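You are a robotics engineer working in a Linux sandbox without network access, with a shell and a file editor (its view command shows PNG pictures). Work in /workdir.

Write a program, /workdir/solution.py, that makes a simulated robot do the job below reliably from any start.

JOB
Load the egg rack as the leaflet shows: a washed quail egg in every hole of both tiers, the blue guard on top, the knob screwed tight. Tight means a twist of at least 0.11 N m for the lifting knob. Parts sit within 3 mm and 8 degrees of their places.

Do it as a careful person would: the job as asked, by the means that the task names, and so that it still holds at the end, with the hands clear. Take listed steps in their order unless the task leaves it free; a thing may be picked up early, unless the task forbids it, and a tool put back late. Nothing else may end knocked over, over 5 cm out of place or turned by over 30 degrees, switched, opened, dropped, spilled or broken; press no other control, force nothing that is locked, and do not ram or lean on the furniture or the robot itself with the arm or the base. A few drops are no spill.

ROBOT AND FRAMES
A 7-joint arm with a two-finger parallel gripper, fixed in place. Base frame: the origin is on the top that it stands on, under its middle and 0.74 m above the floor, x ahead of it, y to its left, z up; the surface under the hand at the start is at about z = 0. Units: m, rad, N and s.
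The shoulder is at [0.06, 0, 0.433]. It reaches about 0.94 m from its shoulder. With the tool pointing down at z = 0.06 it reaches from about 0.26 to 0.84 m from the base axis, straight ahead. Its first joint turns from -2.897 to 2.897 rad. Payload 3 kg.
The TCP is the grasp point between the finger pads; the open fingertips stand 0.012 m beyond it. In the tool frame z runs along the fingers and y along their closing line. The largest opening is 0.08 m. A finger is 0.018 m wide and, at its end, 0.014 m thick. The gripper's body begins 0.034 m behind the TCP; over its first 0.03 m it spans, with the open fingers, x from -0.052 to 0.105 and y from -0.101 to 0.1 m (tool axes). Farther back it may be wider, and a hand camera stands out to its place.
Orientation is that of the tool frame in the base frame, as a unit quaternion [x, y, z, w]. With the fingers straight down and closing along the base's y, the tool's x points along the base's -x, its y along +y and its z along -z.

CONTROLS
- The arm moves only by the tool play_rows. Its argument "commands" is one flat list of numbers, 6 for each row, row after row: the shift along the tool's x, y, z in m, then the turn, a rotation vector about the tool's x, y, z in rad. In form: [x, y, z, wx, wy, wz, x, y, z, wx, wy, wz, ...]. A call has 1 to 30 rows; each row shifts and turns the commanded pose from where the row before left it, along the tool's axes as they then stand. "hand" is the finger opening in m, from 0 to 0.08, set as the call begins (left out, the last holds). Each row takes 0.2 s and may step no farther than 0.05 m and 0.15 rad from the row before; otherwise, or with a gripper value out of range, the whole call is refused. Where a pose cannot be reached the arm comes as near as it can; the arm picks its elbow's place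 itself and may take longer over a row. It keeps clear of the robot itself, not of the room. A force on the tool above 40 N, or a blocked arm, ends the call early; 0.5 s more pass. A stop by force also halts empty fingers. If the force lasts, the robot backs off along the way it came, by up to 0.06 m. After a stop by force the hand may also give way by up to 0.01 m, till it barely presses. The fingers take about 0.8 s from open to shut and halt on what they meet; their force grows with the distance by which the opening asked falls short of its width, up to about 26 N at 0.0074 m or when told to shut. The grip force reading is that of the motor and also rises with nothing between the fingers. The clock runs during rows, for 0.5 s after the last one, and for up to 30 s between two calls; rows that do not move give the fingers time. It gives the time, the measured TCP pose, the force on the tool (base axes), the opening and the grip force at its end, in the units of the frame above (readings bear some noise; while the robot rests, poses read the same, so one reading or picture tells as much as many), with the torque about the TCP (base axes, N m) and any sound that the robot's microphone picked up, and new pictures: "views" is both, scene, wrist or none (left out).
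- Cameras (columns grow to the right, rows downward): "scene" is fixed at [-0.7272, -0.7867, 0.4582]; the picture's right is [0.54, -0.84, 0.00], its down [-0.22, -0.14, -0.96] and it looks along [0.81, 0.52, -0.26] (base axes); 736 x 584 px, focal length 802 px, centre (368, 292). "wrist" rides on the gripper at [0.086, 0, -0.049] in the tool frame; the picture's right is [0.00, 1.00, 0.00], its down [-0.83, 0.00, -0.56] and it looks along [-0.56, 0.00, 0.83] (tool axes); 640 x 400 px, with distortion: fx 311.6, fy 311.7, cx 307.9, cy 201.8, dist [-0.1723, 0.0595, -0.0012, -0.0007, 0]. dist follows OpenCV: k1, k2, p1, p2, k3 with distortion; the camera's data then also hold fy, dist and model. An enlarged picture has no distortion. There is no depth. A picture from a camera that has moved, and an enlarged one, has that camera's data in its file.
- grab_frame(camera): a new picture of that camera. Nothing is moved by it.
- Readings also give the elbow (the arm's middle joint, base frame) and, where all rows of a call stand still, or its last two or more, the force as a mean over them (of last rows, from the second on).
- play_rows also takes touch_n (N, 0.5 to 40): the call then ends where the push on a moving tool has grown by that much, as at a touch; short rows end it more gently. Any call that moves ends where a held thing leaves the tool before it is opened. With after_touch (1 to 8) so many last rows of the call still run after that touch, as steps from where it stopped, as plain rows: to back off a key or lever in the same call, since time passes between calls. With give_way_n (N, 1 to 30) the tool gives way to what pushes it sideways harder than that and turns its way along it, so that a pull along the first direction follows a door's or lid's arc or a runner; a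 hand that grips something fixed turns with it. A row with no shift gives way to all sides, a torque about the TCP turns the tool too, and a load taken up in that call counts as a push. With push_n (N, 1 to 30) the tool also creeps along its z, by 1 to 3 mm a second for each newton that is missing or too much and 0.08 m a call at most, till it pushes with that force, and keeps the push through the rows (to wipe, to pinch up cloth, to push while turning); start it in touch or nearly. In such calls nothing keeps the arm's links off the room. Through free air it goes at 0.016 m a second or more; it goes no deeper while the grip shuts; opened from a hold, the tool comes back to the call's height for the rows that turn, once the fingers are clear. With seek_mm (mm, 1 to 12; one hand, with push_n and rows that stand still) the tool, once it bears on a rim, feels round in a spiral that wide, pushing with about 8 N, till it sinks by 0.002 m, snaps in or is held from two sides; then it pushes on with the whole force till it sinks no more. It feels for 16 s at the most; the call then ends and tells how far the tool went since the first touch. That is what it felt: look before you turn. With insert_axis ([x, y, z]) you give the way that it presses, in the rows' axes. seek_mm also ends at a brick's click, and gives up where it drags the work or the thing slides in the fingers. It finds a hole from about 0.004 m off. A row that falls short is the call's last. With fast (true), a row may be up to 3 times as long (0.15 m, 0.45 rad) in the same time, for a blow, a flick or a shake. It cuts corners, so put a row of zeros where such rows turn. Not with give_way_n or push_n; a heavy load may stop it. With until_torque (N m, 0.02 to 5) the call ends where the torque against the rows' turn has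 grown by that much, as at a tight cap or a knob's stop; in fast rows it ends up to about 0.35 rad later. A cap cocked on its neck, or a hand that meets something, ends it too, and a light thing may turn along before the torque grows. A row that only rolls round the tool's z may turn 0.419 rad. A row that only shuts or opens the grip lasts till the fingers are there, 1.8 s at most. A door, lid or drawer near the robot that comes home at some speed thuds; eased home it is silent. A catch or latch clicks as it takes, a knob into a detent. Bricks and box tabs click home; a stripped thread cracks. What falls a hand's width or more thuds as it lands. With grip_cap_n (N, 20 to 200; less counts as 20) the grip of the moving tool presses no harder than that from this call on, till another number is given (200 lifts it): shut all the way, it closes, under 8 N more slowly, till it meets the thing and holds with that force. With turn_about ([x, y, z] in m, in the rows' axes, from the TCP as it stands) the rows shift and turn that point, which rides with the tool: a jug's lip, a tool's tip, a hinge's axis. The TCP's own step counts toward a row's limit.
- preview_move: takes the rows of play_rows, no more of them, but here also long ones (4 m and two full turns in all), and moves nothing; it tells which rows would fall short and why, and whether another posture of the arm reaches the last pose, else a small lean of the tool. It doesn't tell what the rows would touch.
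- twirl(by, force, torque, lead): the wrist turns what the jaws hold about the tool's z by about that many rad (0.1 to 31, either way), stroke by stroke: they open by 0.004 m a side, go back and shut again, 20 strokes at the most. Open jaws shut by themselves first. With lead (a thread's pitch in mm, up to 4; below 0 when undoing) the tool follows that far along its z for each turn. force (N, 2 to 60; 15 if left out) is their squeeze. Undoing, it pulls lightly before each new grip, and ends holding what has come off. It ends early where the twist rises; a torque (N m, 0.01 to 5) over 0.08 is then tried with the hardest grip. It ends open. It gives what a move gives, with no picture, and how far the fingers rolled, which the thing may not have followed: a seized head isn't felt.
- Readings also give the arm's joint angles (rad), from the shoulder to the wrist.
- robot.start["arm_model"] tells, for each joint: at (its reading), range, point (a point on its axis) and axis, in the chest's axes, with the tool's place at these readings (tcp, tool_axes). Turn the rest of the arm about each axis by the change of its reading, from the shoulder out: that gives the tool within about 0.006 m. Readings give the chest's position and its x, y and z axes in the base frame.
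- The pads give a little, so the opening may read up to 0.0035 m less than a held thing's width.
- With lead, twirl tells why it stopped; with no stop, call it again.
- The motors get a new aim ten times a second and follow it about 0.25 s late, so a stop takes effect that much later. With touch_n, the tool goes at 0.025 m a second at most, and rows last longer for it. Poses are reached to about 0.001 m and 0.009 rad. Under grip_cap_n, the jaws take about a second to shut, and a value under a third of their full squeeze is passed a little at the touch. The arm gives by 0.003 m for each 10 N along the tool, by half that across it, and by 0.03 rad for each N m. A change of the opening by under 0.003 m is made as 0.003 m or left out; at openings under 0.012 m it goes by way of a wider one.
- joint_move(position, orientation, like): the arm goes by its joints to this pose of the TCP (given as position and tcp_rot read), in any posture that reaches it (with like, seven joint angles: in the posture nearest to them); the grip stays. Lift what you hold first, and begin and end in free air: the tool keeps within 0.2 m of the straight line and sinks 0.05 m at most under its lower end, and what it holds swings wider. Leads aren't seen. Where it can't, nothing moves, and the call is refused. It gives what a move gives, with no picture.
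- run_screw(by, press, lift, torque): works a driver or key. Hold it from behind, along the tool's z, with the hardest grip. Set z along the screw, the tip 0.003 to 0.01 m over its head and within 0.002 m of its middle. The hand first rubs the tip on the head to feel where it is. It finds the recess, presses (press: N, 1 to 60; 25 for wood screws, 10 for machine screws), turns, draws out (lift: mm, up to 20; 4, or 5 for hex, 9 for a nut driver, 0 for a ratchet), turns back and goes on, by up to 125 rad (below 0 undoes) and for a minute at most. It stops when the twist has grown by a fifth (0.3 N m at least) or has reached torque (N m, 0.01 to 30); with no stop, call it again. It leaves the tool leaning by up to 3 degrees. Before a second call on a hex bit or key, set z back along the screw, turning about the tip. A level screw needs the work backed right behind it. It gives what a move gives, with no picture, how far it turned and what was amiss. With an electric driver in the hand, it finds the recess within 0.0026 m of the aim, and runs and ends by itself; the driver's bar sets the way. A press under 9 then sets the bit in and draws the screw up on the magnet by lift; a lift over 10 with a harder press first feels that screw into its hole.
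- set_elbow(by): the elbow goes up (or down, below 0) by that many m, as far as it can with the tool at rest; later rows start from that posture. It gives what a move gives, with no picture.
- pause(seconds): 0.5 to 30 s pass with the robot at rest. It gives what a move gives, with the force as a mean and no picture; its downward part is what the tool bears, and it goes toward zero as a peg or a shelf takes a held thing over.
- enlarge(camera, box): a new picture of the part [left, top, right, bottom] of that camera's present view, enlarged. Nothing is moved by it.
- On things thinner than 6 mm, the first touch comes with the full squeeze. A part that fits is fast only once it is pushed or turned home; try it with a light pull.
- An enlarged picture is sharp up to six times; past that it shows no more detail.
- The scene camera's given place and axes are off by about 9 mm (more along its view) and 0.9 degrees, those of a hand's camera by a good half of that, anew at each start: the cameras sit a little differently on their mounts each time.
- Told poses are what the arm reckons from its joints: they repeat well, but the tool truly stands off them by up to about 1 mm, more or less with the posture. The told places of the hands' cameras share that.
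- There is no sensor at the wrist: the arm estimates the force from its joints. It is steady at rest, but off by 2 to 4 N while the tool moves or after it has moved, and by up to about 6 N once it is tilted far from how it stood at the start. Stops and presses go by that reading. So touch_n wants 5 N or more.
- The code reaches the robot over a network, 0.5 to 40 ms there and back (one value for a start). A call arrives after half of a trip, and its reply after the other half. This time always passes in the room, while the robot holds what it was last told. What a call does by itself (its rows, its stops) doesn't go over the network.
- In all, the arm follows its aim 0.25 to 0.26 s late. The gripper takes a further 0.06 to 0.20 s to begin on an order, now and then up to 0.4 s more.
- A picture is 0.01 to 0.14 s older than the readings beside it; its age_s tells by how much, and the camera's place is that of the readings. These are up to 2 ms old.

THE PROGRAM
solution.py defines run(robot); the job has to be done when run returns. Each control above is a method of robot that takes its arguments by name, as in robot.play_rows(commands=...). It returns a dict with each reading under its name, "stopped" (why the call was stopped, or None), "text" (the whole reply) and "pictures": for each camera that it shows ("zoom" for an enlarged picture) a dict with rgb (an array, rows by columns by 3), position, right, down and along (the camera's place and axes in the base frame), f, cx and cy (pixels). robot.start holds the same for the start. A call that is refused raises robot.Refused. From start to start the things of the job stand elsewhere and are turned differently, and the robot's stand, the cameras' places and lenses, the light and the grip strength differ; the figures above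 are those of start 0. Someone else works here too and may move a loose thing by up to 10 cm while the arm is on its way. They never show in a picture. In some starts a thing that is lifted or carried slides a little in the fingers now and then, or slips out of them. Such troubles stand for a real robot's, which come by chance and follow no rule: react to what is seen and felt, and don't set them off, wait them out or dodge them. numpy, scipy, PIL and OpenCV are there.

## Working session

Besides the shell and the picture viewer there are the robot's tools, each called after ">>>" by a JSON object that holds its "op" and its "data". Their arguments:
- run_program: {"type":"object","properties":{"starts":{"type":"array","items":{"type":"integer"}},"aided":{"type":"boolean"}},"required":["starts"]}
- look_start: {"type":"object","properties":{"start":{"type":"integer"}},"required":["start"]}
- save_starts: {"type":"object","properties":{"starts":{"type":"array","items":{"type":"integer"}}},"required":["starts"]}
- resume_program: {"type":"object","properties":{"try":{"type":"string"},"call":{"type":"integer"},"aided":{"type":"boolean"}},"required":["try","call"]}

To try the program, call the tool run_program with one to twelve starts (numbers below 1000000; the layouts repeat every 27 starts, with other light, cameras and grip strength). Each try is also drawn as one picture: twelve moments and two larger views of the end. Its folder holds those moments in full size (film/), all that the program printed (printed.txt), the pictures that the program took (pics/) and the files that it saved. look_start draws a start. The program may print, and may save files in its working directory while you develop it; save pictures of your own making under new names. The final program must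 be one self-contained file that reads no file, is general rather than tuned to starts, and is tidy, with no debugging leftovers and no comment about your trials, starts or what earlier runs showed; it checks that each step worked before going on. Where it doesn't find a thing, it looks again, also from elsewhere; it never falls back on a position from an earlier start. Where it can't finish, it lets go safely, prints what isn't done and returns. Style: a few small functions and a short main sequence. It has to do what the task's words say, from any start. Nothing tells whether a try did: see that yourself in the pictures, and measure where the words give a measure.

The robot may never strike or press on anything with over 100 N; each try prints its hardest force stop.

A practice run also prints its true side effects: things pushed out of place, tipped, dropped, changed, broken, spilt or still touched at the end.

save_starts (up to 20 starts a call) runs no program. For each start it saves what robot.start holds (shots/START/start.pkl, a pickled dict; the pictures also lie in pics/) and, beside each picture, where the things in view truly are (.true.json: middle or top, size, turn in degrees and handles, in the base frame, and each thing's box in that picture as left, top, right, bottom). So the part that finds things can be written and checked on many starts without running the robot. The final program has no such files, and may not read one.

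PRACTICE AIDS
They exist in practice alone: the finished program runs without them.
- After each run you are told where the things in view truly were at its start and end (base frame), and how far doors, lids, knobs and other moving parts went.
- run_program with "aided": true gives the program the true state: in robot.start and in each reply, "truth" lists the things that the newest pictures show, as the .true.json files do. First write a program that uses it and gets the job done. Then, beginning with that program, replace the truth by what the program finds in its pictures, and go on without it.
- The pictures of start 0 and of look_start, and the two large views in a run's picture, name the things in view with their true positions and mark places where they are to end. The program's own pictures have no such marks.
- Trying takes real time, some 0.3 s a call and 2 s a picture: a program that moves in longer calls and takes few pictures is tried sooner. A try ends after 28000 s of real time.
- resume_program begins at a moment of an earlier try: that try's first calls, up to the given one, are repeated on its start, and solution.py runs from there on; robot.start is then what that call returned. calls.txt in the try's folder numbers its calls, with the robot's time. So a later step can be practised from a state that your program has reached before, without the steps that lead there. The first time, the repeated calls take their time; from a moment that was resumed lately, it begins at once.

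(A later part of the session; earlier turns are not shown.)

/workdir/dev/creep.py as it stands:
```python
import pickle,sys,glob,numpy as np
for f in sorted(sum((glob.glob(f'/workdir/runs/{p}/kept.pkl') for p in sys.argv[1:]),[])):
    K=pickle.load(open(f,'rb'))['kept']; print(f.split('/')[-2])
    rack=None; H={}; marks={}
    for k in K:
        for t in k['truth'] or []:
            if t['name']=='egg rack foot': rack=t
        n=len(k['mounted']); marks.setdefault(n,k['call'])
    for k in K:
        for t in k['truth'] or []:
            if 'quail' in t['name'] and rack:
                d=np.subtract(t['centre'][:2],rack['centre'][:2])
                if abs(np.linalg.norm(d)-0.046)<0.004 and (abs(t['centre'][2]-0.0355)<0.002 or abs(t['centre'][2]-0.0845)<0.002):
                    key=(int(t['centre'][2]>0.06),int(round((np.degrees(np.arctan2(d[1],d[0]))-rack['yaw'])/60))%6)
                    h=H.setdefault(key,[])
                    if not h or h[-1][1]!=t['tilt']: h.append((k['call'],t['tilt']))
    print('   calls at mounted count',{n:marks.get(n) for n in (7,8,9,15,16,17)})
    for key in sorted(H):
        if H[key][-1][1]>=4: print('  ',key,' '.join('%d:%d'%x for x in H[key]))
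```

```bash
cd /workdir && cat src/a_head.py src/b_shapes.py; cat runs/094_start372/printed.txt; tail -5 runs/088_start372/calls.txt
```

```text
"""Load the egg rack: tier, six eggs, spacer, tier, six eggs, guard, knob.

Lengths are in m, angles in rad, poses are 4x4 matrices. A thing's frame lies in
the middle of its underside, with z up.
"""
from collections import Counter
from contextlib import suppress
from copy import copy
from dataclasses import dataclass
from itertools import chain, islice, product
from typing import Callable

import cv2
import numpy as np
from scipy.optimize import least_squares
from scipy.spatial.distance import cdist
from scipy.spatial.transform import Rotation

DEG = np.pi / 180
SIXTH = 60 * DEG
UP = np.array([0.0, 0.0, 1.0])
YAWS = np.arange(36) * 10 * DEG
inv = np.linalg.inv


class Trouble(Exception):
    """A step did not work."""


class Lost(Trouble):
    """A part is not where it was thought to be."""


# ---------------------------------------------------------------- geometry

def frame(position=(0, 0, 0), turn=(0, 0, 0)):
    pose = np.eye(4)
    pose[:3, :3] = Rotation.from_rotvec(turn).as_matrix()
    pose[:3, 3] = position
    return pose


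def upright(xy, z, yaw=0.0):
    return frame((xy[0], xy[1], z), (0, 0, yaw))


def shifted(pose, shift):
    return frame(shift) @ pose


def nudged(pose, step):
    """The pose shifted by step[:3] and turned about its origin by step[3:], in base axes."""
    return frame(pose[:3, 3] + step[:3], step[3:]) @ frame(-pose[:3, 3]) @ pose


def apply(pose, points):
    return np.asarray(points) @ pose[:3, :3].T + pose[:3, 3]


def unit(vector):
    return vector / (np.linalg.norm(vector) + 1e-12)


def yaw_of(pose):
    return np.arctan2(pose[1, 0], pose[0, 0])


def tilt_of(pose):
    return np.arccos(min(1.0, abs(pose[2, 2])))


def angle_between(a, b):
    return Rotation.from_matrix(a[:3, :3].T @ b[:3, :3]).magnitude()


def apart(a, b):
    """The distance between two poses, as seen from above."""
    return np.linalg.norm(a[:2, 3] - b[:2, 3])


def polar(radius, angle, z=0.0):
    return np.stack(np.broadcast_arrays(radius * np.cos(angle), radius * np.sin(angle), z), -1)


def wrapped(angle, period=2 * np.pi):
    return (angle + period / 2) % period - period / 2


# ---------------------------------------------------------------- the things
# An outline is an array of short strokes, (n, 2, 3), as seen from the point `eye`.

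DISCS = {"tier": (0.066, 0.0105), "guard": (0.058, 0.006)}      # radius of the disc and of its holes
HOLE_CIRCLE, DISC_TOP = 0.046, 0.003
HEX_CORNER, HEX_TOP, TAPER_TOP, STUD_RADIUS, STUD_TOP = 0.0058, 0.113, 0.119, 0.0029, 0.134
EGG_RADII, EGG_TAPER = np.array([0.0132, 0.0132, 0.0164]), 0.14        # it stands on its pointed end
EGG_MIDDLE = 0.017 * UP
TRAY_SIZE, BOARD_SIZE = np.array([(0.282, 0.308), (0.179, 0.220)])
TRAY_TOP, BOARD_TOP, EGG_ON_BOARD = 0.010, 0.022, 0.013
EGG_IN_TIER = -0.0050                   # an egg's lower end, from its tier's underside
LOWER_SEAT, SPACER_SEAT, UPPER_SEAT, GUARD_SEAT, KNOB_SEAT = 0.024, 0.057, 0.073, 0.106, 0.122


def line(a, b, count=8):
    along = (np.arange(count)[:, None] + [0.5, 0.51]) / count
    return a + along[..., None] * np.subtract(b, a)


def polygon(corners, count=8):
    return np.vstack([line(a, b, count) for a, b in zip(corners, np.roll(corners, -1, 0))])


def circle(radius, z, count, eye=None, side=0, middle=(0, 0, 0)):
    """A level circle; side 1 keeps the half nearest to the eye, -1 the farther half."""
    ring = polar(radius, np.linspace(0, 2 * np.pi, count, False)[:, None] + [0, 0.01], z)
    if eye is not None:
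        ring = ring[side * np.sum(ring[:, 0, :2] * (eye - middle - ring[:, 0])[:, :2], 1) >= 0]
    return ring + middle


def flanks(radius, low, high, eye):
    """The two sides of an upright cylinder, where the eye is far enough off its axis."""
    off = radius / np.hypot(*eye[:2])
    if off > 0.4:
        return np.zeros((0, 2, 3))
    angles = np.arctan2(eye[1], eye[0]) + np.arccos(off) * np.array([-1, 1])
    return np.vstack([line(polar(radius, a, low), polar(radius, a, high), 10) for a in angles])


def disc_outline(name, height):
    radius, hole = DISCS[name]

    def outline(eye):
        corners = np.arange(6) * SIXTH
        return np.vstack([circle(radius, DISC_TOP, 96, eye, -1), polygon(polar(0.0061, corners, height), 4)]
                         + [circle(hole, DISC_TOP, 24, eye, 1, m) for m in polar(HOLE_CIRCLE, corners)])
    return outline


def lathed(rings):
    """Points on the rings (radius, z) of a turned part."""
    radii, heights = np.transpose(rings)[..., None]
    return polar(radii, YAWS, heights).reshape(-1, 3)


def silhouette(pieces, eye):
    """The outline of a part that is made of convex pieces, each given by points on it."""
    across = np.linalg.svd(eye[None])[2][1:]

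    def flat(points):
        return ((points - eye) @ across.T / ((eye - points) @ eye)[:, None]).astype(np.float32)

    hulls = [piece[cv2.convexHull(flat(piece), returnPoints=False).ravel()] for piece in pieces]
    strokes = []
    for hull in hulls:
        loop = np.vstack([hull, hull[:1]])
        run = np.r_[0, np.cumsum(np.linalg.norm(np.diff(flat(loop), axis=0), axis=1))]
        marks = (np.arange(56)[:, None] + [0, 0.1]) * run[-1] / 56
        ends = np.stack([np.interp(marks, run, values) for values in loop.T], -1)
        others = [flat(other) for other in hulls if other is not hull]
        strokes.append(ends[[all(cv2.pointPolygonTest(other, point, False) < 0 for other in others)
                             for point in flat(ends[:, 0]).tolist()]])
    return np.vstack(strokes)


SPACER_PIECES = [lathed([(0.011, 0), (0.0115, 0.0005), (0.0115, 0.0155), (0.011, 0.016)])]
KNOB_PIECES = [lathed([(0.0103, 0), (0.011, 0.0007), (0.011, 0.015)]),
               lathed([(0.014, 0.014), (0.017, 0.017), (0.017, 0.027), (0.014, 0.030)])]


def turned_outline(pieces, radius, z):
    """A silhouette, and the near half of a circle on the part's top where the eye sees that."""
    return lambda eye: np.vstack([silhouette(pieces, eye), circle(radius, z, 24 * int(eye[2] > z + 0.02), eye, 1)])


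def on_shell(directions):
    """The points of an egg's shell that go with these points of a unit ball, from the egg's middle."""
    return directions * EGG_RADII * (1 + EGG_TAPER * directions[..., 2:] * [1, 1, 0])


def egg_outline(eye):
    ray = (eye - EGG_MIDDLE) / EGG_RADII
    distance = np.linalg.norm(ray)
    across = np.linalg.svd(ray[None])[2][1:]
    return on_shell(circle(np.sqrt(1 - distance ** -2), 0, 64)[..., :2] @ across + ray / distance ** 2) + EGG_MIDDLE


def post_outline(eye, low):
    """The stud, and the hexagonal post down to the height `low`."""
    strokes = [circle(0.002, STUD_TOP, 12), flanks(STUD_RADIUS, 0.123, 0.132, eye)]
    for corner in np.arange(6) * SIXTH if low < HEX_TOP else ():
        facing = polar(1, corner + SIXTH * np.array([-0.5, 0.5])) @ eye > HEX_CORNER
        shoulder = polar(HEX_CORNER, corner, HEX_TOP)
        if facing.any():
            strokes += [line(polar(HEX_CORNER, corner, low), shoulder, 12),
                        line(shoulder, polar(STUD_RADIUS, corner, TAPER_TOP), 4)]
        if facing[1]:
            strokes.append(line(shoulder, polar(HEX_CORNER, corner + SIXTH, HEX_TOP), 5))
    return np.vstack(strokes)


def rack_shape(parts):
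    """The rack with these parts on it, whose poses are given in its own frame."""
    discs = [part for part in parts if part.shape in (TIER, GUARD)]
    level = discs[-1].pose[2, 3] + DISC_TOP if discs else 0.0
    eggs = [part.pose for part in parts if part.shape is EGG and part.pose[2, 3] > level - 0.013]
    bare = max([0.05] + [part.pose[2, 3] + part.shape.height + 0.002 for part in parts if part.shape is not EGG])

    def outline(eye):
        if discs:
            radius, hole = DISCS[discs[-1].shape.name]
            strokes = [circle(radius, level, 96, eye, -1)]
            strokes += [circle(hole, level, 24, eye, 1, m) for m in polar(HOLE_CIRCLE, np.arange(6) * SIXTH)
                        if eye is not None and not any(np.linalg.norm(egg[:2, 3] - m[:2]) < 0.01 for egg in eggs)]
        else:
            strokes = [circle(0.0695, 0.011, 72, eye, -1), circle(0.0118, 0.0235, 16, eye, -1)]
        if eye is not None:
            strokes += [apply(egg, egg_outline(apply(inv(egg), eye))[::3]) for egg in eggs]
            strokes += [post_outline(eye, bare)] if bare < STUD_TOP else []
        return np.vstack(strokes)

    bulk = [column(0.0075, 0.02, 0.112), column(0.005, 0.117, 0.132)] + [part.bulk() for part in parts]
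    return Shape("rack", outline, np.vstack(bulk), rest=0.0, period=SIXTH, width=0.011, tips=0.042)


def tray_shape(name, size, top, rim):
    """A flat tray or board with a rim along its +x side."""
    x, y = size / 2
    strokes = np.vstack([line((-x, side, top), (x - 0.008, side, top), 30) for side in (-y, y)]
                        + [line((edge, -y, z), (edge, y, z), 30) for edge, z in ((-x, top), (x, rim))])
    bulk = balls(line((x - 0.003, -y, rim - 0.004), (x - 0.003, y, rim - 0.004), 60)[:, 0], 0.0045)
    return Shape(name, lambda eye: strokes, bulk, rest=0.0, period=2 * np.pi)


def on_leaflet(across, up):
    """A point of the leaflet, which leans back along +x."""
    return np.stack(np.broadcast_arrays(up * 0.5, across, up * 0.866), -1)


def leaflet_outline(eye):
    strokes = [line(on_leaflet(-0.21, s), on_leaflet(0.21, s), 40) for s in (0.001, 0.091, 0.297)]
    if eye is not None:
        strokes += [line(on_leaflet(y, 0), on_leaflet(y, 0.297), 20) for y in (-0.21, 0.21)]
    return np.vstack(strokes)


def pads_outline(eye):
    """The tip, the outer side and the back of each dark pad of the wide open hand, in the tool frame."""
    pad = np.vstack([line((0.0091, 0.041, 0.0096), (0.0091, 0.048, 0.0096), 8),
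                     line((0.0091, 0.0492, -0.0045), (0.0091, 0.0492, 0.0085), 12),
                     line((0.0071, 0.048, -0.0056), (-0.0069, 0.048, -0.0056), 10)])
    return np.vstack([pad, pad * [1, -1, 1]])


def column(radius, low, high, xy=(0, 0)):
    """Balls (x, y, z, radius) that fill an upright cylinder."""
    heights = np.linspace(low, high, int((high - low) / radius) + 2)
    return np.array([(*xy, z, radius) for z in heights])


def balls(points, radius):
    points = np.reshape(points, (-1, 3))
    return np.c_[points, np.full(len(points), radius)]


def disc_bulk(radius, height):
    return np.vstack([column(0.011, 0.008, height - 0.008),
                      balls(polar(radius - 0.002, np.arange(24) * 15 * DEG, 0.0015), 0.002),
                      balls(polar(radius * np.array([[0.4], [0.7]]), np.arange(12) * 30 * DEG, -0.001), 0.0)])


@dataclass(eq=False)
class Shape:
    name: str
    outline: Callable
    bulk: np.ndarray            # balls that the hand has to keep clear of
    rest: float = TRAY_TOP      # the height of its underside where it is kept
    period: float = 0.0         # it looks the same after this turn; 0 if it is round
    height: float = 0.0
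    width: float = 0.022        # where it is gripped
    tips: float = 0.0           # how far above its underside the fingertips end
    blot: tuple = ()            # if found by colour: weights of log R, G, B; radius; height
    least: float = 0.15         # the score at which a search has found it
    pieces: tuple = ()          # if it may topple: its convex pieces,
    tilts: tuple = ()           # and the tilts (degrees) in which it comes to rest

    @property
    def opening(self):
        return self.width + (0.006 if self is EGG else 0.012)

    @property
    def radius(self):
        return np.max(np.linalg.norm(self.bulk[:, :2], axis=1) + self.bulk[:, 3])

    def underside(self, pose):
        return min((apply(pose, piece)[:, 2].min() for piece in self.pieces), default=pose[2, 3])

    def resting(self, spot, turn):
        """Its pose when it is turned like this and rests with its middle over the spot."""
        pose = shifted(turn, -apply(turn, self.height / 2 * UP))
        return shifted(pose, spot - self.underside(pose) * UP)


TIER = Shape("tier", disc_outline("tier", 0.033), disc_bulk(0.066, 0.033),
             period=SIXTH, height=0.033, tips=0.018, least=0.25)
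GUARD = Shape("guard", disc_outline("guard", 0.016), disc_bulk(0.058, 0.016),
              period=SIXTH, height=0.016, tips=0.005, least=0.25)
SPACER = Shape("spacer", turned_outline(SPACER_PIECES, 0.0062, 0.0147), column(0.012, 0.007, 0.009),
               height=0.016, width=0.023, tips=0.003, blot=((1, -1, 0), 0.011, 0.010), least=0.25,
               pieces=SPACER_PIECES, tilts=(0, 90))
KNOB = Shape("knob", turned_outline(KNOB_PIECES, 0.014, 0.030), column(0.018, 0.015, 0.018),
             height=0.030, width=0.034, tips=0.014, blot=((-0.5, -0.5, 0), 0.017, 0.021), least=0.48,
             pieces=KNOB_PIECES, tilts=(0, 70.5, 90, 180))
EGG = Shape("egg", egg_outline, np.array([(0, 0, 0.0195, 0.0137), (0, 0, 0.011, 0.011)]), rest=EGG_ON_BOARD,
            height=0.034, width=0.027, tips=0.0108, blot=((1, -1, 0), 0.0135, 0.019), least=0.06)
TRAY = tray_shape("tray", TRAY_SIZE, TRAY_TOP, 0.030)
BOARD = tray_shape("egg board", BOARD_SIZE, BOARD_TOP, 0.032)
LEAFLET = Shape("leaflet", leaflet_outline,
                balls(on_leaflet(*np.meshgrid(np.linspace(-0.21, 0.21, 15), np.linspace(0, 0.3, 11))), 0.025),
                rest=0.0, period=2 * np.pi)
PADS = Shape("pads", pads_outline, None, period=np.pi)
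WALL = Shape("wall", None, balls((20.15, 0, 0.3), 20.0))        # behind the leaflet, as one huge ball


@dataclass(eq=False)
class Thing:
    shape: Shape
    pose: np.ndarray
    skin: tuple = ()            # an egg's speckles

    def middle(self):
        return apply(self.pose, self.shape.height / 2 * UP)

    def bulk(self):
        return np.c_[apply(self.pose, self.shape.bulk[:, :3]), self.shape.bulk[:, 3]]


def finger_boxes(opening):
    """Boxes (lower corner, upper corner) round the two fingers, in the tool frame."""
    near = opening / 2
    boxes = [((-0.009, near, -0.009), (0.009, near + 0.014, 0.012)),
             ((-0.010, near + 0.006, -0.016), (0.010, near + 0.020, -0.009)),
             ((-0.011, near + 0.010, -0.036), (0.011, near + 0.027, -0.016))]
    return np.sort([np.multiply(box, (1, side, 1)) for box in boxes for side in (1, -1)], axis=1)


eggs seen 12 tilts [3, 4, 1, 4, 3, 1, 3, 9, 1, 3, 0, 4] radius mm [45.3, 46.8]
others {('blue egg gua', 0.114, 0), ('egg tier', 0.089, 0), ('lifting knob', 0.137, 0), ('orange space', 0.065, 0), ('egg tier', 0.041, 0)}
946 1239.0 s pause
947 1239.0 s enlarge
948 1240.4 s joint_move
949 1241.5 s pause
950 1241.5 s grab_frame
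```

```bash
cd /workdir && cat src/z_debug.py build.sh && ./build.sh && wc -l solution.py && sed -n 1,313p src/c_vision.py | grep -n "def " 
```

```text
import pickle, time, traceback
KEPT, STATE, T0 = [], {}, time.time()
def fmt(x):
    if isinstance(x, np.ndarray) and x.shape == (4, 4):
        return '(%.1f %.1f %.1f y%.1f t%.1f)' % (*x[:3, 3] * 1000, yaw_of(x) / DEG, tilt_of(x) / DEG)
    if isinstance(x, np.ndarray): return '[' + ' '.join('%.2f' % v for v in x.ravel()) + ']'
    return '%.2f' % x if isinstance(x, float) else str(x)
LINES = []
def log(*a):
    LINES.append('%3d ' % STATE.get('calls', 0) + ' '.join(map(fmt, a)))
def keep(view, picture, bench):
    view.index = len(KEPT)
    KEPT.append(dict(picture=dict(picture, rgb=cv2.imencode('.png', picture['rgb'])[1]), tool=view.tool, joints=view.joints, opening=bench.arm.opening, mount=bench.mount,
                     free=cv2.imencode('.png', view.free)[1], marks=[], call=STATE.get('calls', 0), mounted=[(t.shape.name, t.pose) for t in bench.mounted],
                     held=bench.held and (bench.held.shape.name, bench.held.pose.copy()), truth=STATE.get('truth')))
    STATE['bench'] = bench
def mark(views, thing):
    for v in views: KEPT[v.index]['marks'].append((thing.shape.name, thing.pose.copy()))
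    LINES[-1] += ' pic ' + ','.join(str(v.index) for v in views)
class Spy:
    def __init__(s, robot): s.r, s.start, s.Refused = robot, robot.start, robot.Refused
    def __getattr__(s, name):
        def call(**k):
            STATE['calls'] = STATE.get('calls', 0) + 1
            try: reply = getattr(s.r, name)(**k)
            except s.r.Refused as e:
                log('REFUSED', name, str(e)); raise
            if reply.get('truth'): STATE['truth'] = reply['truth']
            extra = [l for l in reply['text'].split('\n') if l.split(':')[0] not in ('time', 'position', 'tcp_rot', 'wrist_force', 'ft_torque', 'grip_width', 'gripper_force', 'joint angles', 'elbow', 'chest position', 'chest axes', "joints allow a turn about the tool's z of", 'taken', 'every row is in reach', 'mean force') and name not in ('enlarge', 'pause') and not l.startswith('truth')]
            if reply['stopped'] or extra: log('NOTE', name, str(extra or reply['stopped']).replace('the force on the tool changed by as much as was asked', 'touch').split('; the commanded')[0], np.array(reply.get('position', [0])) * 1000)
            if name == 'joint_move' and abs(np.array(reply['joint angles']) - k['like']).max() > 0.25: log('POSTURE', np.array(k['like']), np.array(reply['joint angles']))
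            STATE['time'] = reply.get('time', STATE.get('time'))
            return reply
        return call
real_run = run
def run(robot):
    try: real_run(Spy(robot))
    except Exception:
        log(traceback.format_exc()); print(traceback.format_exc()[-120:])
    b = STATE.get('bench')
    open('log.txt', 'w').write('\n'.join(LINES) + '\n')
    pickle.dump(dict(kept=KEPT, start={k: v for k, v in robot.start.items()}), open('kept.pkl', 'wb'))
    print('mounted', b and len(b.mounted), 'real %.0f s, cpu %.0f s' % (time.time() - T0, time.process_time()))
#!/bin/bash
# build.sh [final]
cd /workdir
if [ "$1" = final ]; then cat src/[a-f]_*.py | grep -v '#DBG$' > solution.py; else cat src/[a-f]_*.py src/z_debug.py > solution.py; fi
python3 -c "import ast;ast.parse(open('solution.py').read())"; wc -l solution.py
1797 solution.py
1797 solution.py
6:    def __init__(self, picture, arm, mount):
17:    def pixels(self, points, camera=None):
26:    def scale(self, point):
30:    def hide(self, points):
33:    def sample(self, image, pixels):
36:    def smoothed(self, sigma):
39:    def from_above(self, grid, z):
46:    def strokes(self, shape, pose):
55:    def edges(self, shape, pose, window):
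81:def matches(shape, poses, view, blur=0.0003):
96:def scan(shape, poses, views, blur):
101:def fit(shape, pose, views, ways=LEVEL, windows=FINE):
108:        def misses(step):
118:def best_of(fits):
122:def speckles(view, pose, directions, turns=NO_TURN):
133:def skin_of(view, pose):
141:def agreement(skin, view, pose, turns=NO_TURN):
150:def rolled(pose, turn):
155:def follow_speckles(skin, view, pose, most=28):
165:def far_rolls(skin, views, pose):
176:def likeness(skin, views, pose):
182:def round_about(pose, span, axes=np.eye(3)[:2]):
188:def any_way_up(shape, spot, view):
199:def propped_up(shape, pose, view):
206:def outline_scores(shape, view, grid, yaws):
229:def blot_scores(shape, view, grid):
242:def search(shape, views, middle, span, cell, count=1, yaws=None, taken=()):
264:def sight_pads(view, error):
274:def sight_disc(disc, views):
286:def calibrate(arm, disc, views, wide_views):
293:    def misses(x):
```

>>> {"op": "run_program", "data": {"starts": [372,369,370,375,378,379,380,381], "aided": true}}

```text
start 372: the program ran to its end; ended at 1142 s after 841 calls; force stops 0; side effects: none; picture: runs/099_start372/film.png
truly, at the start (base frame, m): egg rack foot middle [0.327, 0.331, 0.067], turned 162.0 degrees; egg tier middle [0.256, 0.127, 0.027], turned -90.0 degrees; washed quail egg middle [0.214, 0.642, 0.03], turned -91.0 degrees; washed quail egg middle [0.213, 0.59, 0.03], turned -1.0 degrees; washed quail egg middle [0.212, 0.538, 0.03], turned 89.0 degrees; washed quail egg middle [0.211, 0.486, 0.03], turned 179.0 degrees; washed quail egg middle [0.266, 0.641, 0.03], turned -91.0 degrees; washed quail egg middle [0.265, 0.589, 0.03], turned -1.0 degrees; egg tier middle [0.256, -0.033, 0.027], turned -90.0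 degrees; washed quail egg middle [0.264, 0.537, 0.03], turned 89.0 degrees; washed quail egg middle [0.263, 0.485, 0.03], turned 179.0 degrees; washed quail egg middle [0.318, 0.64, 0.03], turned -91.0 degrees; washed quail egg middle [0.317, 0.588, 0.03], turned -1.0 degrees; washed quail egg middle [0.316, 0.536, 0.03], turned 89.0 degrees; washed quail egg middle [0.315, 0.484, 0.03], turned 179.0 degrees; orange spacer middle [0.413, -0.012, 0.018], turned 109.0 degrees
truly, at the end (base frame, m): egg rack foot middle [0.326, 0.331, 0.067], turned 163.0 degrees; egg tier middle [0.326, 0.331, 0.041], turned -79.0 degrees; washed quail egg middle [0.361, 0.361, 0.036], turned -99.0 degrees; washed quail egg middle [0.318, 0.377, 0.036], turned 11.0 degrees; washed quail egg middle [0.335, 0.286, 0.084], turned 17.0 degrees; washed quail egg middle [0.291, 0.302, 0.084], turned 113.0 degrees; egg tier middle [0.326, 0.332, 0.089], turned -20.0 degrees; washed quail egg middle [0.283, 0.347, 0.036], turned 170.0 degrees; washed quail egg middle [0.319, 0.377, 0.085], turned 1.0 degrees; washed quail egg middle [0.362, 0.361, 0.084], turned -26.0 degrees; washed quail egg middle [0.37, 0.316, 0.084], turned -30.0 degrees; washed quail egg middle [0.283, 0.347, 0.084], turned -31.0 degrees; blue egg guard middle [0.326, 0.331, 0.114], turned -78.0 degrees; lifting knob middle [0.326, 0.331, 0.137], turned 14.0 degrees; egg rack leaflet middle [0.595, 0.277, 0.133], turned -87.0 degrees
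The rack is loaded and its knob is tight.
mounted 17 real 846 s, cpu 115 s

start 369: the program ran to its end; ended at 974 s after 705 calls; force stops 0; side effects: none; picture: runs/099_start369/film.png
truly, at the start (base frame, m): egg rack foot middle [0.391, 0.221, 0.067], turned -108.0 degrees; egg tier middle [0.255, 0.033, 0.027], turned -94.0 degrees; washed quail egg middle [0.212, 0.534, 0.03], turned -90.0 degrees; washed quail egg middle [0.213, 0.482, 0.03], turned 0.0 degrees; washed quail egg middle [0.213, 0.43, 0.03], turned 90.0 degrees; washed quail egg middle [0.214, 0.378, 0.03], turned -180.0 degrees; washed quail egg middle [0.264, 0.535, 0.03], turned -90.0 degrees; washed quail egg middle [0.265, 0.483, 0.03], turned 0.0 degrees; egg tier middle [0.243, -0.126, 0.027], turned -94.0 degrees; washed quail egg middle [0.265, 0.431, 0.03], turned 90.0 degrees; washed quail egg middle [0.266, 0.379, 0.03], turned -180.0 degrees; washed quail egg middle [0.316, 0.535, 0.03], turned -90.0 degrees; washed quail egg middle [0.317, 0.483, 0.03], turned 0.0 degrees; washed quail egg middle [0.317, 0.431, 0.03], turned 90.0 degrees; washed quail egg middle [0.318, 0.379, 0.03], turned -180.0 degrees; orange spacer middle [0.342, -0.104, 0.018], turned -87.0 degrees
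truly, at the end (base frame, m): egg rack foot middle [0.39, 0.221, 0.067], turned -109.0 degrees; egg tier middle [0.39, 0.221, 0.089], turned -47.0 degrees; washed quail egg middle [0.404, 0.265, 0.036], turned -98.0 degrees; washed quail egg middle [0.435, 0.231, 0.035], turned 1.0 degrees; washed quail egg middle [0.345, 0.212, 0.035], turned -173.0 degrees; washed quail egg middle [0.345, 0.211, 0.084], turned -53.0 degrees; washed quail egg middle [0.377, 0.178, 0.084], turned 79.0 degrees; egg tier middle [0.39, 0.222, 0.041], turned 12.0 degrees; washed quail egg middle [0.359, 0.256, 0.035], turned 139.0 degrees; washed quail egg middle [0.358, 0.255, 0.084], turned 169.0 degrees; washed quail egg middle [0.403, 0.266, 0.085], turned 57.0 degrees; washed quail egg middle [0.422, 0.188, 0.085], turned 56.0 degrees; washed quail egg middle [0.434, 0.232, 0.084], turned 172.0 degrees; blue egg guard middle [0.39, 0.221, 0.114], turned -49.0 degrees; lifting knob middle [0.39, 0.221, 0.137], turned -90.0 degrees; egg rack leaflet middle [0.614, 0.148, 0.133], turned -94.0 degrees
The rack is loaded and its knob is tight.
mounted 17 real 734 s, cpu 90 s

start 370: the program ran to its end; ended at 1257 s after 975 calls; force stops 0; side effects: none; picture: runs/099_start370/film.png
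truly, at the start (base frame, m): egg rack foot middle [0.332, 0.316, 0.067], turned -79.0 degrees; egg tier middle [0.254, 0.141, 0.027], turned -91.0 degrees; washed quail egg middle [0.214, 0.628, 0.03], turned -90.0 degrees; washed quail egg middle [0.214, 0.576, 0.03], turned 0.0 degrees; washed quail egg middle [0.214, 0.524, 0.03], turned 90.0 degrees; washed quail egg middle [0.214, 0.472, 0.03], turned 180.0 degrees; washed quail egg middle [0.266, 0.628, 0.03], turned -90.0 degrees; washed quail egg middle [0.266, 0.576, 0.03], turned 0.0 degrees; egg tier middle [0.251, -0.019, 0.027], turned -91.0 degrees; washed quail egg middle [0.266, 0.524, 0.03], turned 90.0 degrees; washed quail egg middle [0.266, 0.472, 0.03], turned 180.0 degrees; washed quail egg middle [0.318, 0.628, 0.03], turned -90.0 degrees; washed quail egg middle [0.318, 0.576, 0.03], turned 0.0 degrees; washed quail egg middle [0.318, 0.524, 0.03], turned 90.0 degrees; washed quail egg middle [0.318, 0.472, 0.03], turned 180.0 degrees; orange spacer middle [0.354, -0.002, 0.018], turned 103.0 degrees
truly, at the end (base frame, m): egg rack foot middle [0.332, 0.315, 0.067], turned -77.0 degrees; egg tier middle [0.332, 0.315, 0.089], turned -17.0 degrees; washed quail egg middle [0.323, 0.36, 0.036], turned -56.0 degrees; washed quail egg middle [0.289, 0.33, 0.036], turned 164.0 degrees; washed quail egg middle [0.343, 0.27, 0.084], turned 20.0 degrees; washed quail egg middle [0.299, 0.283, 0.085], turned -129.0 degrees; egg tier middle [0.332, 0.315, 0.041], turned -79.0 degrees; washed quail egg middle [0.367, 0.345, 0.036], turned 53.0 degrees; washed quail egg middle [0.322, 0.36, 0.085], turned -2.0 degrees; washed quail egg middle [0.376, 0.302, 0.084], turned -157.0 degrees; washed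 quail egg middle [0.288, 0.328, 0.084], turned -161.0 degrees; washed quail egg middle [0.365, 0.346, 0.085], turned 148.0 degrees; blue egg guard middle [0.332, 0.315, 0.114], turned -78.0 degrees; lifting knob middle [0.332, 0.315, 0.137], turned -111.0 degrees; egg rack leaflet middle [0.612, 0.392, 0.133], turned -95.0 degrees; tier board middle [0.318, 0.059, 0.016], turned -91.0 degrees
The rack is loaded and its knob is tight.
mounted 17 real 962 s, cpu 124 s

start 375: the program ran to its end; ended at 1294 s after 988 calls; force stops 0; side effects: none; picture: runs/099_start375/film.png
truly, at the start (base frame, m): egg rack foot middle [0.302, 0.219, 0.067], turned 96.0 degrees; egg tier middle [0.246, 0.03, 0.027], turned -87.0 degrees; washed quail egg middle [0.214, 0.528, 0.03], turned -90.0 degrees; washed quail egg middle [0.214, 0.476, 0.03], turned 0.0 degrees; washed quail egg middle [0.214, 0.424, 0.03], turned 90.0 degrees; washed quail egg middle [0.214, 0.372, 0.03], turned 180.0 degrees; washed quail egg middle [0.266, 0.528, 0.03], turned -90.0 degrees; washed quail egg middle [0.266, 0.476, 0.03], turned 0.0 degrees; egg tier middle [0.255, -0.13, 0.027], turned -87.0 degrees; washed quail egg middle [0.266, 0.424, 0.03], turned 90.0 degrees; washed quail egg middle [0.266, 0.372, 0.03], turned 180.0 degrees; washed quail egg middle [0.318, 0.528, 0.03], turned -90.0 degrees; washed quail egg middle [0.318, 0.476, 0.03], turned 0.0 degrees; washed quail egg middle [0.318, 0.424, 0.03], turned 90.0 degrees; washed quail egg middle [0.318, 0.372, 0.03], turned 180.0 degrees; orange spacer middle [0.371, -0.148, 0.018], turned 180.0 degrees
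truly, at the end (base frame, m): egg rack foot middle [0.302, 0.218, 0.067], turned 95.0 degrees; egg tier middle [0.302, 0.219, 0.089], turned -85.0 degrees; washed quail egg middle [0.265, 0.192, 0.084], turned -143.0 degrees; washed quail egg middle [0.301, 0.264, 0.035], turned -39.0 degrees; washed quail egg middle [0.261, 0.24, 0.035], turned 99.0 degrees; washed quail egg middle [0.306, 0.173, 0.085], turned -128.0 degrees; egg tier middle [0.302, 0.218, 0.041], turned -28.0 degrees; washed quail egg middle [0.341, 0.243, 0.035], turned 103.0 degrees; washed quail egg middle [0.263, 0.194, 0.036], turned 132.0 degrees; washed quail egg middle [0.34, 0.245, 0.084], turned -53.0 degrees; washed quail egg middle [0.298, 0.264, 0.084], turned 42.0 degrees; washed quail egg middle [0.261, 0.238, 0.084], turned 180.0 degrees; washed quail egg middle [0.344, 0.199, 0.084], turned -179.0 degrees; blue egg guard middle [0.302, 0.218, 0.114], turned -87.0 degrees; lifting knob middle [0.302, 0.218, 0.137], turned -57.0 degrees; egg rack leaflet middle [0.603, 0.197, 0.133], turned -85.0 degrees
The rack is loaded and its knob is tight.
mounted 17 real 963 s, cpu 125 s

start 378: the program ran to its end; ended at 1133 s after 831 calls; force stops 0; side effects: none; picture: runs/099_start378/film.png
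truly, at the start (base frame, m): egg rack foot middle [0.339, -0.101, 0.067], turned -126.0 degrees; egg tier middle [0.151, -0.176, 0.027], turned -137.0 degrees; washed quail egg middle [0.489, 0.186, 0.03], turned -135.0 degrees; washed quail egg middle [0.453, 0.15, 0.03], turned -45.0 degrees; washed quail egg middle [0.416, 0.113, 0.03], turned 45.0 degrees; washed quail egg middle [0.379, 0.076, 0.03], turned 135.0 degrees; washed quail egg middle [0.526, 0.15, 0.03], turned -135.0 degrees; washed quail egg middle [0.489, 0.113, 0.03], turned -45.0 degrees; egg tier middle [0.034, -0.286, 0.027], turned -137.0 degrees; washed quail egg middle [0.453, 0.076, 0.03], turned 45.0 degrees; washed quail egg middle [0.416, 0.04, 0.03], turned 135.0 degrees; washed quail egg middle [0.563, 0.113, 0.03], turned -135.0 degrees; washed quail egg middle [0.526, 0.076, 0.03], turned -45.0 degrees; washed quail egg middle [0.489, 0.04, 0.03], turned 45.0 degrees; washed quail egg middle [0.452, 0.003, 0.03], turned 135.0 degrees; orange spacer middle [0.188, -0.359, 0.018], turned 49.0 degrees
truly, at the end (base frame, m): egg rack foot middle [0.374, -0.101, 0.067], turned -125.0 degrees; egg tier middle [0.374, -0.101, 0.089], turned -5.0 degrees; washed quail egg middle [0.347, -0.139, 0.084], turned -147.0 degrees; washed quail egg middle [0.347, -0.138, 0.035], turned -57.0 degrees; washed quail egg middle [0.328, -0.097, 0.084], turned -8.0 degrees; egg tier middle [0.374, -0.101, 0.041], turned 173.0 degrees; washed quail egg middle [0.328, -0.095, 0.036], turned -83.0 degrees; washed quail egg middle [0.354, -0.059, 0.085], turned -73.0 degrees; washed quail egg middle [0.393, -0.142, 0.085], turned 17.0 degrees; washed quail egg middle [0.4, -0.063, 0.085], turned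 69.0 degrees; washed quail egg middle [0.42, -0.105, 0.085], turned 98.0 degrees; blue egg guard middle [0.373, -0.101, 0.114], turned -125.0 degrees; lifting knob middle [0.374, -0.101, 0.137], turned 39.0 degrees; egg rack leaflet middle [0.471, -0.403, 0.133], turned -122.0 degrees; green egg board middle [0.474, 0.092, 0.016], turned -135.0 degrees
The rack is loaded and its knob is tight.
mounted 17 real 842 s, cpu 106 s

start 379: the program ran to its end; ended at 1098 s after 826 calls; force stops 0; side effects: none; picture: runs/099_start379/film.png
truly, at the start (base frame, m): egg rack foot middle [0.35, 0.132, 0.067], turned -82.0 degrees; egg tier middle [0.221, -0.054, 0.027], turned -89.0 degrees; washed quail egg middle [0.214, 0.428, 0.03], turned -90.0 degrees; washed quail egg middle [0.214, 0.376, 0.03], turned 0.0 degrees; washed quail egg middle [0.214, 0.324, 0.03], turned 90.0 degrees; washed quail egg middle [0.214, 0.272, 0.03], turned 180.0 degrees; washed quail egg middle [0.266, 0.428, 0.03], turned -90.0 degrees; washed quail egg middle [0.266, 0.376, 0.03], turned 0.0 degrees; egg tier middle [0.223, -0.214, 0.027], turned -89.0 degrees; washed quail egg middle [0.266, 0.324, 0.03], turned 90.0 degrees; washed quail egg middle [0.266, 0.272, 0.03], turned 180.0 degrees; washed quail egg middle [0.318, 0.428, 0.03], turned -90.0 degrees; washed quail egg middle [0.318, 0.376, 0.03], turned 0.0 degrees; washed quail egg middle [0.318, 0.324, 0.03], turned 90.0 degrees; washed quail egg middle [0.318, 0.272, 0.03], turned 180.0 degrees; orange spacer middle [0.407, -0.135, 0.018], turned -89.0 degrees
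truly, at the end (base frame, m): egg rack foot middle [0.35, 0.132, 0.067], turned -82.0 degrees; egg tier middle [0.35, 0.132, 0.089], turned -22.0 degrees; washed quail egg middle [0.387, 0.161, 0.036], turned 4.0 degrees; washed quail egg middle [0.343, 0.177, 0.084], turned 148.0 degrees; washed quail egg middle [0.314, 0.104, 0.036], turned 145.0 degrees; washed quail egg middle [0.308, 0.149, 0.035], turned 64.0 degrees; egg tier middle [0.35, 0.132, 0.041], turned -22.0 degrees; washed quail egg middle [0.344, 0.177, 0.036], turned 101.0 degrees; washed quail egg middle [0.393, 0.115, 0.085], turned -129.0 degrees; washed quail egg middle [0.314, 0.103, 0.084], turned -169.0 degrees; washed quail egg middle [0.307, 0.149, 0.084], turned 102.0 degrees; washed quail egg middle [0.357, 0.086, 0.084], turned 16.0 degrees; washed quail egg middle [0.386, 0.16, 0.085], turned 75.0 degrees; blue egg guard middle [0.35, 0.132, 0.114], turned -23.0 degrees; lifting knob middle [0.35, 0.132, 0.137], turned -19.0 degrees; egg rack leaflet middle [0.617, 0.154, 0.133], turned -94.0 degrees
The rack is loaded and its knob is tight.
mounted 17 real 859 s, cpu 113 s

start 380: the program ran to its end; ended at 1040 s after 783 calls; force stops 0; side effects: none; picture: runs/099_start380/film.png
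truly, at the start (base frame, m): egg rack foot middle [0.329, 0.126, 0.067], turned 177.0 degrees; egg tier middle [0.245, -0.043, 0.027], turned -90.0 degrees; washed quail egg middle [0.214, 0.428, 0.03], turned -90.0 degrees; washed quail egg middle [0.214, 0.376, 0.03], turned 0.0 degrees; washed quail egg middle [0.214, 0.324, 0.03], turned 90.0 degrees; washed quail egg middle [0.214, 0.272, 0.03], turned 180.0 degrees; washed quail egg middle [0.266, 0.428, 0.03], turned -90.0 degrees; washed quail egg middle [0.266, 0.376, 0.03], turned 0.0 degrees; egg tier middle [0.245, -0.203, 0.027], turned -90.0 degrees; washed quail egg middle [0.266, 0.324, 0.03], turned 90.0 degrees; washed quail egg middle [0.266, 0.272, 0.03], turned 180.0 degrees; washed quail egg middle [0.318, 0.428, 0.03], turned -90.0 degrees; washed quail egg middle [0.318, 0.376, 0.03], turned 0.0 degrees; washed quail egg middle [0.318, 0.324, 0.03], turned 90.0 degrees; washed quail egg middle [0.318, 0.272, 0.03], turned 180.0 degrees; orange spacer middle [0.412, -0.16, 0.018], turned -165.0 degrees
truly, at the end (base frame, m): egg rack foot middle [0.366, 0.127, 0.067], turned 177.0 degrees; egg tier middle [0.366, 0.127, 0.089], turned -2.0 degrees; washed quail egg middle [0.32, 0.128, 0.084], turned 164.0 degrees; washed quail egg middle [0.341, 0.088, 0.084], turned 31.0 degrees; washed quail egg middle [0.32, 0.129, 0.035], turned -7.0 degrees; washed quail egg middle [0.345, 0.168, 0.035], turned 32.0 degrees; egg tier middle [0.366, 0.127, 0.041], turned -3.0 degrees; washed quail egg middle [0.344, 0.167, 0.085], turned -18.0 degrees; washed quail egg middle [0.387, 0.086, 0.084], turned -11.0 degrees; washed quail egg middle [0.39, 0.166, 0.085], turned 101.0 degrees; washed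 quail egg middle [0.412, 0.125, 0.085], turned 159.0 degrees; blue egg guard middle [0.365, 0.127, 0.114], turned -64.0 degrees; lifting knob middle [0.366, 0.127, 0.137], turned 16.0 degrees; egg rack leaflet middle [0.618, 0.126, 0.133], turned -88.0 degrees; green egg board middle [0.269, 0.35, 0.016], turned -90.0 degrees
The rack is loaded and its knob is tight.
mounted 17 real 823 s, cpu 107 s

start 381: the program ran to its end; ended at 1063 s after 820 calls; force stops 0; side effects: none; picture: runs/099_start381/film.png
truly, at the start (base frame, m): egg rack foot middle [0.463, 0.278, 0.067], turned -88.0 degrees; egg tier middle [0.641, 0.237, 0.027], turned 2.0 degrees; washed quail egg middle [0.165, 0.215, 0.03], turned 0.0 degrees; washed quail egg middle [0.217, 0.215, 0.03], turned 90.0 degrees; washed quail egg middle [0.269, 0.215, 0.03], turned -180.0 degrees; washed quail egg middle [0.321, 0.215, 0.03], turned -90.0 degrees; washed quail egg middle [0.165, 0.267, 0.03], turned 0.0 degrees; washed quail egg middle [0.217, 0.267, 0.03], turned 90.0 degrees; egg tier middle [0.801, 0.242, 0.027], turned 2.0 degrees; washed quail egg middle [0.268, 0.267, 0.03], turned 180.0 degrees; washed quail egg middle [0.321, 0.267, 0.03], turned -90.0 degrees; washed quail egg middle [0.164, 0.319, 0.03], turned 0.0 degrees; washed quail egg middle [0.216, 0.319, 0.03], turned 90.0 degrees; washed quail egg middle [0.268, 0.319, 0.03], turned 180.0 degrees; washed quail egg middle [0.32, 0.319, 0.03], turned -90.0 degrees; orange spacer middle [0.733, 0.377, 0.018], turned 102.0 degrees
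truly, at the end (base frame, m): egg rack foot middle [0.463, 0.278, 0.067], turned -87.0 degrees; egg tier middle [0.463, 0.278, 0.041], turned 94.0 degrees; washed quail egg middle [0.503, 0.301, 0.085], turned -86.0 degrees; washed quail egg middle [0.462, 0.324, 0.085], turned 74.0 degrees; washed quail egg middle [0.503, 0.255, 0.084], turned -5.0 degrees; washed quail egg middle [0.423, 0.3, 0.085], turned 7.0 degrees; egg tier middle [0.463, 0.278, 0.089], turned 91.0 degrees; washed quail egg middle [0.466, 0.232, 0.036], turned 152.0 degrees; washed quail egg middle [0.464, 0.232, 0.085], turned -119.0 degrees; washed quail egg middle [0.423, 0.254, 0.085], turned -176.0 degrees; washed quail egg middle [0.501, 0.303, 0.035], turned 177.0 degrees; washed quail egg middle [0.504, 0.257, 0.035], turned -136.0 degrees; blue egg guard middle [0.463, 0.278, 0.114], turned -27.0 degrees; lifting knob middle [0.463, 0.278, 0.137], turned -115.0 degrees; green egg board middle [0.241, 0.272, 0.016], turned 0.0 degrees
The rack is loaded and its knob is tight.
mounted 17 real 809 s, cpu 107 s
```

```bash
cd /workdir && cp dev/final_e.py solution.py && python3 dev/creep.py '099_*'
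```

```text
099_start369
   calls at mounted count {7: 286, 8: 341, 9: 366, 15: 518, 16: 561, 17: 585}
   (1, 3) 493:2 613:3 663:4
099_start370
   calls at mounted count {7: 258, 8: 313, 9: 339, 15: 621, 16: 802, 17: 855}
   (0, 0) 158:2 883:3 908:4
   (0, 1) 208:1 339:2 738:3 908:4
   (0, 3) 233:0 258:1 634:2 883:3 933:4
   (0, 4) 183:2 313:3 855:4
   (1, 2) 621:1 649:6 677:4
099_start372
   calls at mounted count {7: 259, 8: 316, 9: 342, 15: 520, 16: 643, 17: 721}
   (0, 0) 184:1 209:2 520:3 799:4
   (1, 5) 495:1 520:2 749:3 799:4
099_start375
   calls at mounted count {7: 416, 8: 563, 9: 588, 15: 800, 16: 843, 17: 868}
099_start378
   calls at mounted count {7: 318, 8: 402, 9: 428, 15: 610, 16: 681, 17: 705}
   (0, 2) 318:4
   (0, 5) 164:2 737:3 787:4
   (1, 2) 610:4 638:2 762:3 812:4
099_start379
   calls at mounted count {7: 295, 8: 409, 9: 434, 15: 640, 16: 682, 17: 706}
   (0, 1) 245:0 333:1 734:3 759:4
   (0, 2) 295:3 434:4 734:5 759:6
099_start380
   calls at mounted count {7: 262, 8: 317, 9: 342, 15: 491, 16: 639, 17: 663}
   (1, 4) 466:1 504:2 663:3 716:4
099_start381
   calls at mounted count {7: 325, 8: 438, 9: 463, 15: 611, 16: 659, 17: 700}
   (1, 0) 513:1 728:2 778:3 811:4
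   (1, 5) 488:2 728:3 778:4
```

```bash
cd /workdir && ls runs/088_start372 runs/088_start372/pics | head -30; ls runs/088_start372/pics | wc -l; awk '{print $1,$2,$4}' runs/088_start372/calls.txt | grep -v -E "pause" | awk '{printf "%s:%s ", $1, substr($3,1,1)} END {print ""}' | fold -w 200 | tail -16; cat runs/088_start372/printed.txt
```

```text
runs/088_start372:
calls.txt
film
film.png
pics
printed.txt
solution.py

runs/088_start372/pics:
000_scene.json
000_scene.png
000_wrist.json
000_wrist.png
004_wrist.json
004_wrist.png
008_wrist.json
008_wrist.png
011_wrist.json
011_wrist.png
015_wrist.json
015_wrist.png
018_wrist.json
018_wrist.png
023_zoom.json
023_zoom.png
033_zoom.json
033_zoom.png
041_zoom.json
041_zoom.png
050_zoom.json
312
p 344:p 345:p 347:j 348:j 349:j 351:e 353:e 354:p 355:p 356:p 357:p 358:p 359:p 361:e 362:j 363:j 364:j 366:e 367:p 368:p 369:p 370:p 371:p 373:j 374:j 375:j 377:e 379:e 380:p 381:p 382:p 383:p 384:p 
385:p 387:e 388:j 389:j 390:j 392:e 393:j 394:j 395:j 397:e 398:j 399:j 400:j 402:e 403:j 404:j 405:j 407:e 408:j 409:j 410:j 412:e 413:j 414:j 415:j 417:e 418:j 419:j 420:j 421:j 423:e 424:p 425:p 42
6:p 427:p 428:p 429:j 430:j 431:j 432:j 434:e 436:e 437:p 438:p 439:p 440:p 441:p 442:p 444:e 445:j 446:j 447:j 449:e 450:p 451:p 452:p 453:p 454:p 455:j 456:j 457:j 458:j 459:j 461:e 462:j 464:e 465:
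p 466:p 467:p 468:p 469:p 470:p 472:e 473:j 474:j 475:j 477:e 478:p 479:p 480:p 481:p 482:p 483:j 484:j 485:j 487:e 489:e 490:p 491:p 492:p 493:p 494:p 495:p 497:e 498:j 499:j 500:j 502:e 503:p 504:p 
505:p 506:p 507:p 509:j 510:j 511:j 513:e 515:e 516:p 517:p 518:p 519:p 520:p 521:p 523:e 524:j 525:j 527:e 528:j 529:j 531:e 532:p 533:p 534:p 535:p 536:p 537:j 538:j 539:j 541:e 543:e 544:p 545:p 54
6:p 547:p 548:p 549:p 551:e 552:j 553:j 554:j 556:e 557:p 558:p 559:p 560:p 561:p 562:j 563:j 564:j 566:e 568:e 569:p 570:p 571:p 572:p 573:p 574:p 576:e 577:j 578:j 579:j 581:e 582:p 583:p 584:p 585:
p 586:p 587:j 588:j 589:j 591:e 593:e 594:p 595:p 596:p 597:p 599:j 600:j 601:j 603:e 605:e 606:p 607:p 608:p 609:p 610:p 611:p 613:e 614:j 615:j 616:j 618:e 619:p 620:p 621:p 622:p 623:p 624:j 625:j 
626:j 628:e 630:e 631:p 632:p 633:p 634:p 635:p 636:p 638:e 639:j 640:j 641:j 643:e 644:p 645:p 646:p 647:p 648:p 650:j 651:j 652:j 654:e 656:e 657:p 658:p 659:p 660:p 661:p 662:p 664:e 665:j 666:j 66
7:j 669:e 670:p 671:p 672:p 673:p 674:p 675:j 676:j 677:j 679:e 681:e 682:p 683:p 684:p 685:p 686:p 687:p 689:e 690:j 691:j 693:e 694:j 695:j 697:e 698:p 699:p 700:p 701:p 702:p 704:j 705:j 706:j 708:
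e 710:e 711:p 712:p 713:p 714:p 715:p 716:p 718:e 719:j 720:j 722:e 723:j 725:e 726:j 728:e 729:j 731:e 732:j 733:j 735:e 736:p 737:p 738:p 739:p 740:p 742:j 743:j 744:j 746:e 748:e 749:p 750:p 751:p 
752:p 753:p 754:p 756:e 757:j 758:j 760:e 761:j 763:e 764:j 766:e 767:j 769:e 770:j 772:e 773:j 775:e 776:j 778:e 779:j 781:e 782:j 784:e 785:j 786:j 788:e 789:p 790:p 791:p 792:p 793:p 794:j 795:j 79
6:j 798:e 800:e 801:p 802:p 803:p 804:p 805:p 806:p 808:e 809:j 810:j 812:e 813:p 814:p 815:p 816:p 817:p 818:j 820:e 822:e 823:p 824:p 825:p 826:p 827:p 828:p 830:e 831:j 833:e 834:p 835:p 836:p 837:
p 838:p 839:p 840:p 841:p 842:p 843:p 844:p 845:p 846:p 847:p 848:p 849:p 850:p 851:p 852:p 853:p 854:p 855:p 856:p 858:e 859:p 860:p 861:p 862:p 863:p 864:p 865:p 866:p 867:p 868:p 869:p 870:p 871:p 
872:p 873:p 874:p 875:p 876:p 877:p 878:p 879:p 880:p 881:p 883:e 884:p 885:p 886:p 887:p 888:p 889:p 890:p 891:p 892:p 893:p 894:p 895:p 896:p 897:p 898:p 899:p 900:p 901:p 902:p 903:p 904:p 905:p 90
6:p 908:e 909:p 910:p 911:p 912:p 913:p 914:p 915:p 916:p 917:p 918:p 919:p 920:p 921:p 922:p 923:p 924:p 925:p 926:p 927:p 928:p 929:p 930:p 931:p 933:e 934:p 935:p 936:p 937:p 938:p 939:p 941:e 942:
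j 944:e 945:j 947:e 948:j 950:g 
The rack is loaded and its knob is tight.
```

```bash
cd /workdir && grep -n -E "egg tilt|TROUBLE|grasp|placed" runs/099_start370/log.txt | sed -n '/^.*6[0-9][0-9] /p' | cut -c1-160 | tail -60
```

```text
369:604   at grasp [0.59 -0.16 0.57] [-2.00 -1.30 -0.70]
378:621 placed egg [0.24 -0.08 0.00] 0.75 pic 105
380:621 egg tilt 3.50
381:621 grasp egg 2.59 1.15 (365.1 345.9 68.0 y-55.6 t3.5) yaw 100.00 lean 0.00 [0.81 0.30 0.02 2.48 0.10 0.41 -0.04] offset 0
384:629   at grasp [-0.14 0.29 0.50] [-1.00 -1.60 1.10]
386:631 TROUBLE the egg stood askew
394:649 placed egg [-0.49 -0.78 0.00] 0.71 pic 110
396:649 egg tilt 4.18
397:649 grasp egg 2.91 1.25 (366.4 346.7 68.0 y-58.8 t4.2) yaw 100.00 lean 0.00 [0.85 0.27 -0.00 2.58 -0.00 0.21 0.13] offset 0
401:657   at grasp [0.18 0.28 0.74] [-1.10 -1.00 1.50]
403:659 TROUBLE the egg stood askew
411:677 placed egg [-0.43 -0.35 0.00] 0.75 pic 115
413:677 egg tilt 1.50
414:681 placed egg [-0.15 -0.20 0.00] 0.82 pic 116
416:681 egg tilt 5.36
417:681 grasp egg 3.31 2.04 (295.9 285.5 68.1 y-128.4 t5.4) yaw 60.00 lean 20.00 [1.03 0.14 -0.26 2.74 1.31 0.47 0.73] offset 0
421:688   at grasp [-0.67 0.42 -0.29] [-0.60 -0.50 -0.30]
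423:690 TROUBLE the egg stood askew
```

```bash
cd /workdir && cat > dev/check_mid.py <<'EOF'
import numpy as np
def run(robot):
    T = robot.grab_frame(camera='scene')['truth'] + robot.grab_frame(camera='wrist')['truth']
    foot = next(t for t in T if t['name'] == 'egg rack foot'); c = np.array(foot['centre'])
    eggs = {(int(t['centre'][2] > 0.06), int(round(np.degrees(np.arctan2(*(t['centre'] - c)[1::-1])) - foot['yaw']) / 60 + 12.5) % 6): t for t in T if 'quail' in t['name']}
    for k in sorted(eggs): print(k, eggs[k]['centre'], eggs[k]['tilt'], eggs[k]['yaw'])
EOF
cp dev/check_mid.py solution.py; sed -n 715,792p runs/088_start372/calls.txt | awk '{printf "%s:%s ", $1, $4}'
```

```text
715:play_rows 716:play_rows 717:pause 718:enlarge 719:joint_move 720:joint_move 721:pause 722:enlarge 723:joint_move 724:pause 725:enlarge 726:joint_move 727:pause 728:enlarge 729:joint_move 730:pause 731:enlarge 732:joint_move 733:joint_move 734:pause 735:enlarge 736:preview_move 737:play_rows 738:play_rows 739:play_rows 740:play_rows 741:pause 742:joint_move 743:joint_move 744:joint_move 745:pause 746:enlarge 747:pause 748:enlarge 749:play_rows 750:play_rows 751:play_rows 752:play_rows 753:play_rows 754:play_rows 755:pause 756:enlarge 757:joint_move 758:joint_move 759:pause 760:enlarge 761:joint_move 762:pause 763:enlarge 764:joint_move 765:pause 766:enlarge 767:joint_move 768:pause 769:enlarge 770:joint_move 771:pause 772:enlarge 773:joint_move 774:pause 775:enlarge 776:joint_move 777:pause 778:enlarge 779:joint_move 780:pause 781:enlarge 782:joint_move 783:pause 784:enlarge 785:joint_move 786:joint_move 787:pause 788:enlarge 789:preview_move 790:play_rows 791:play_rows 792:play_rows 
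```

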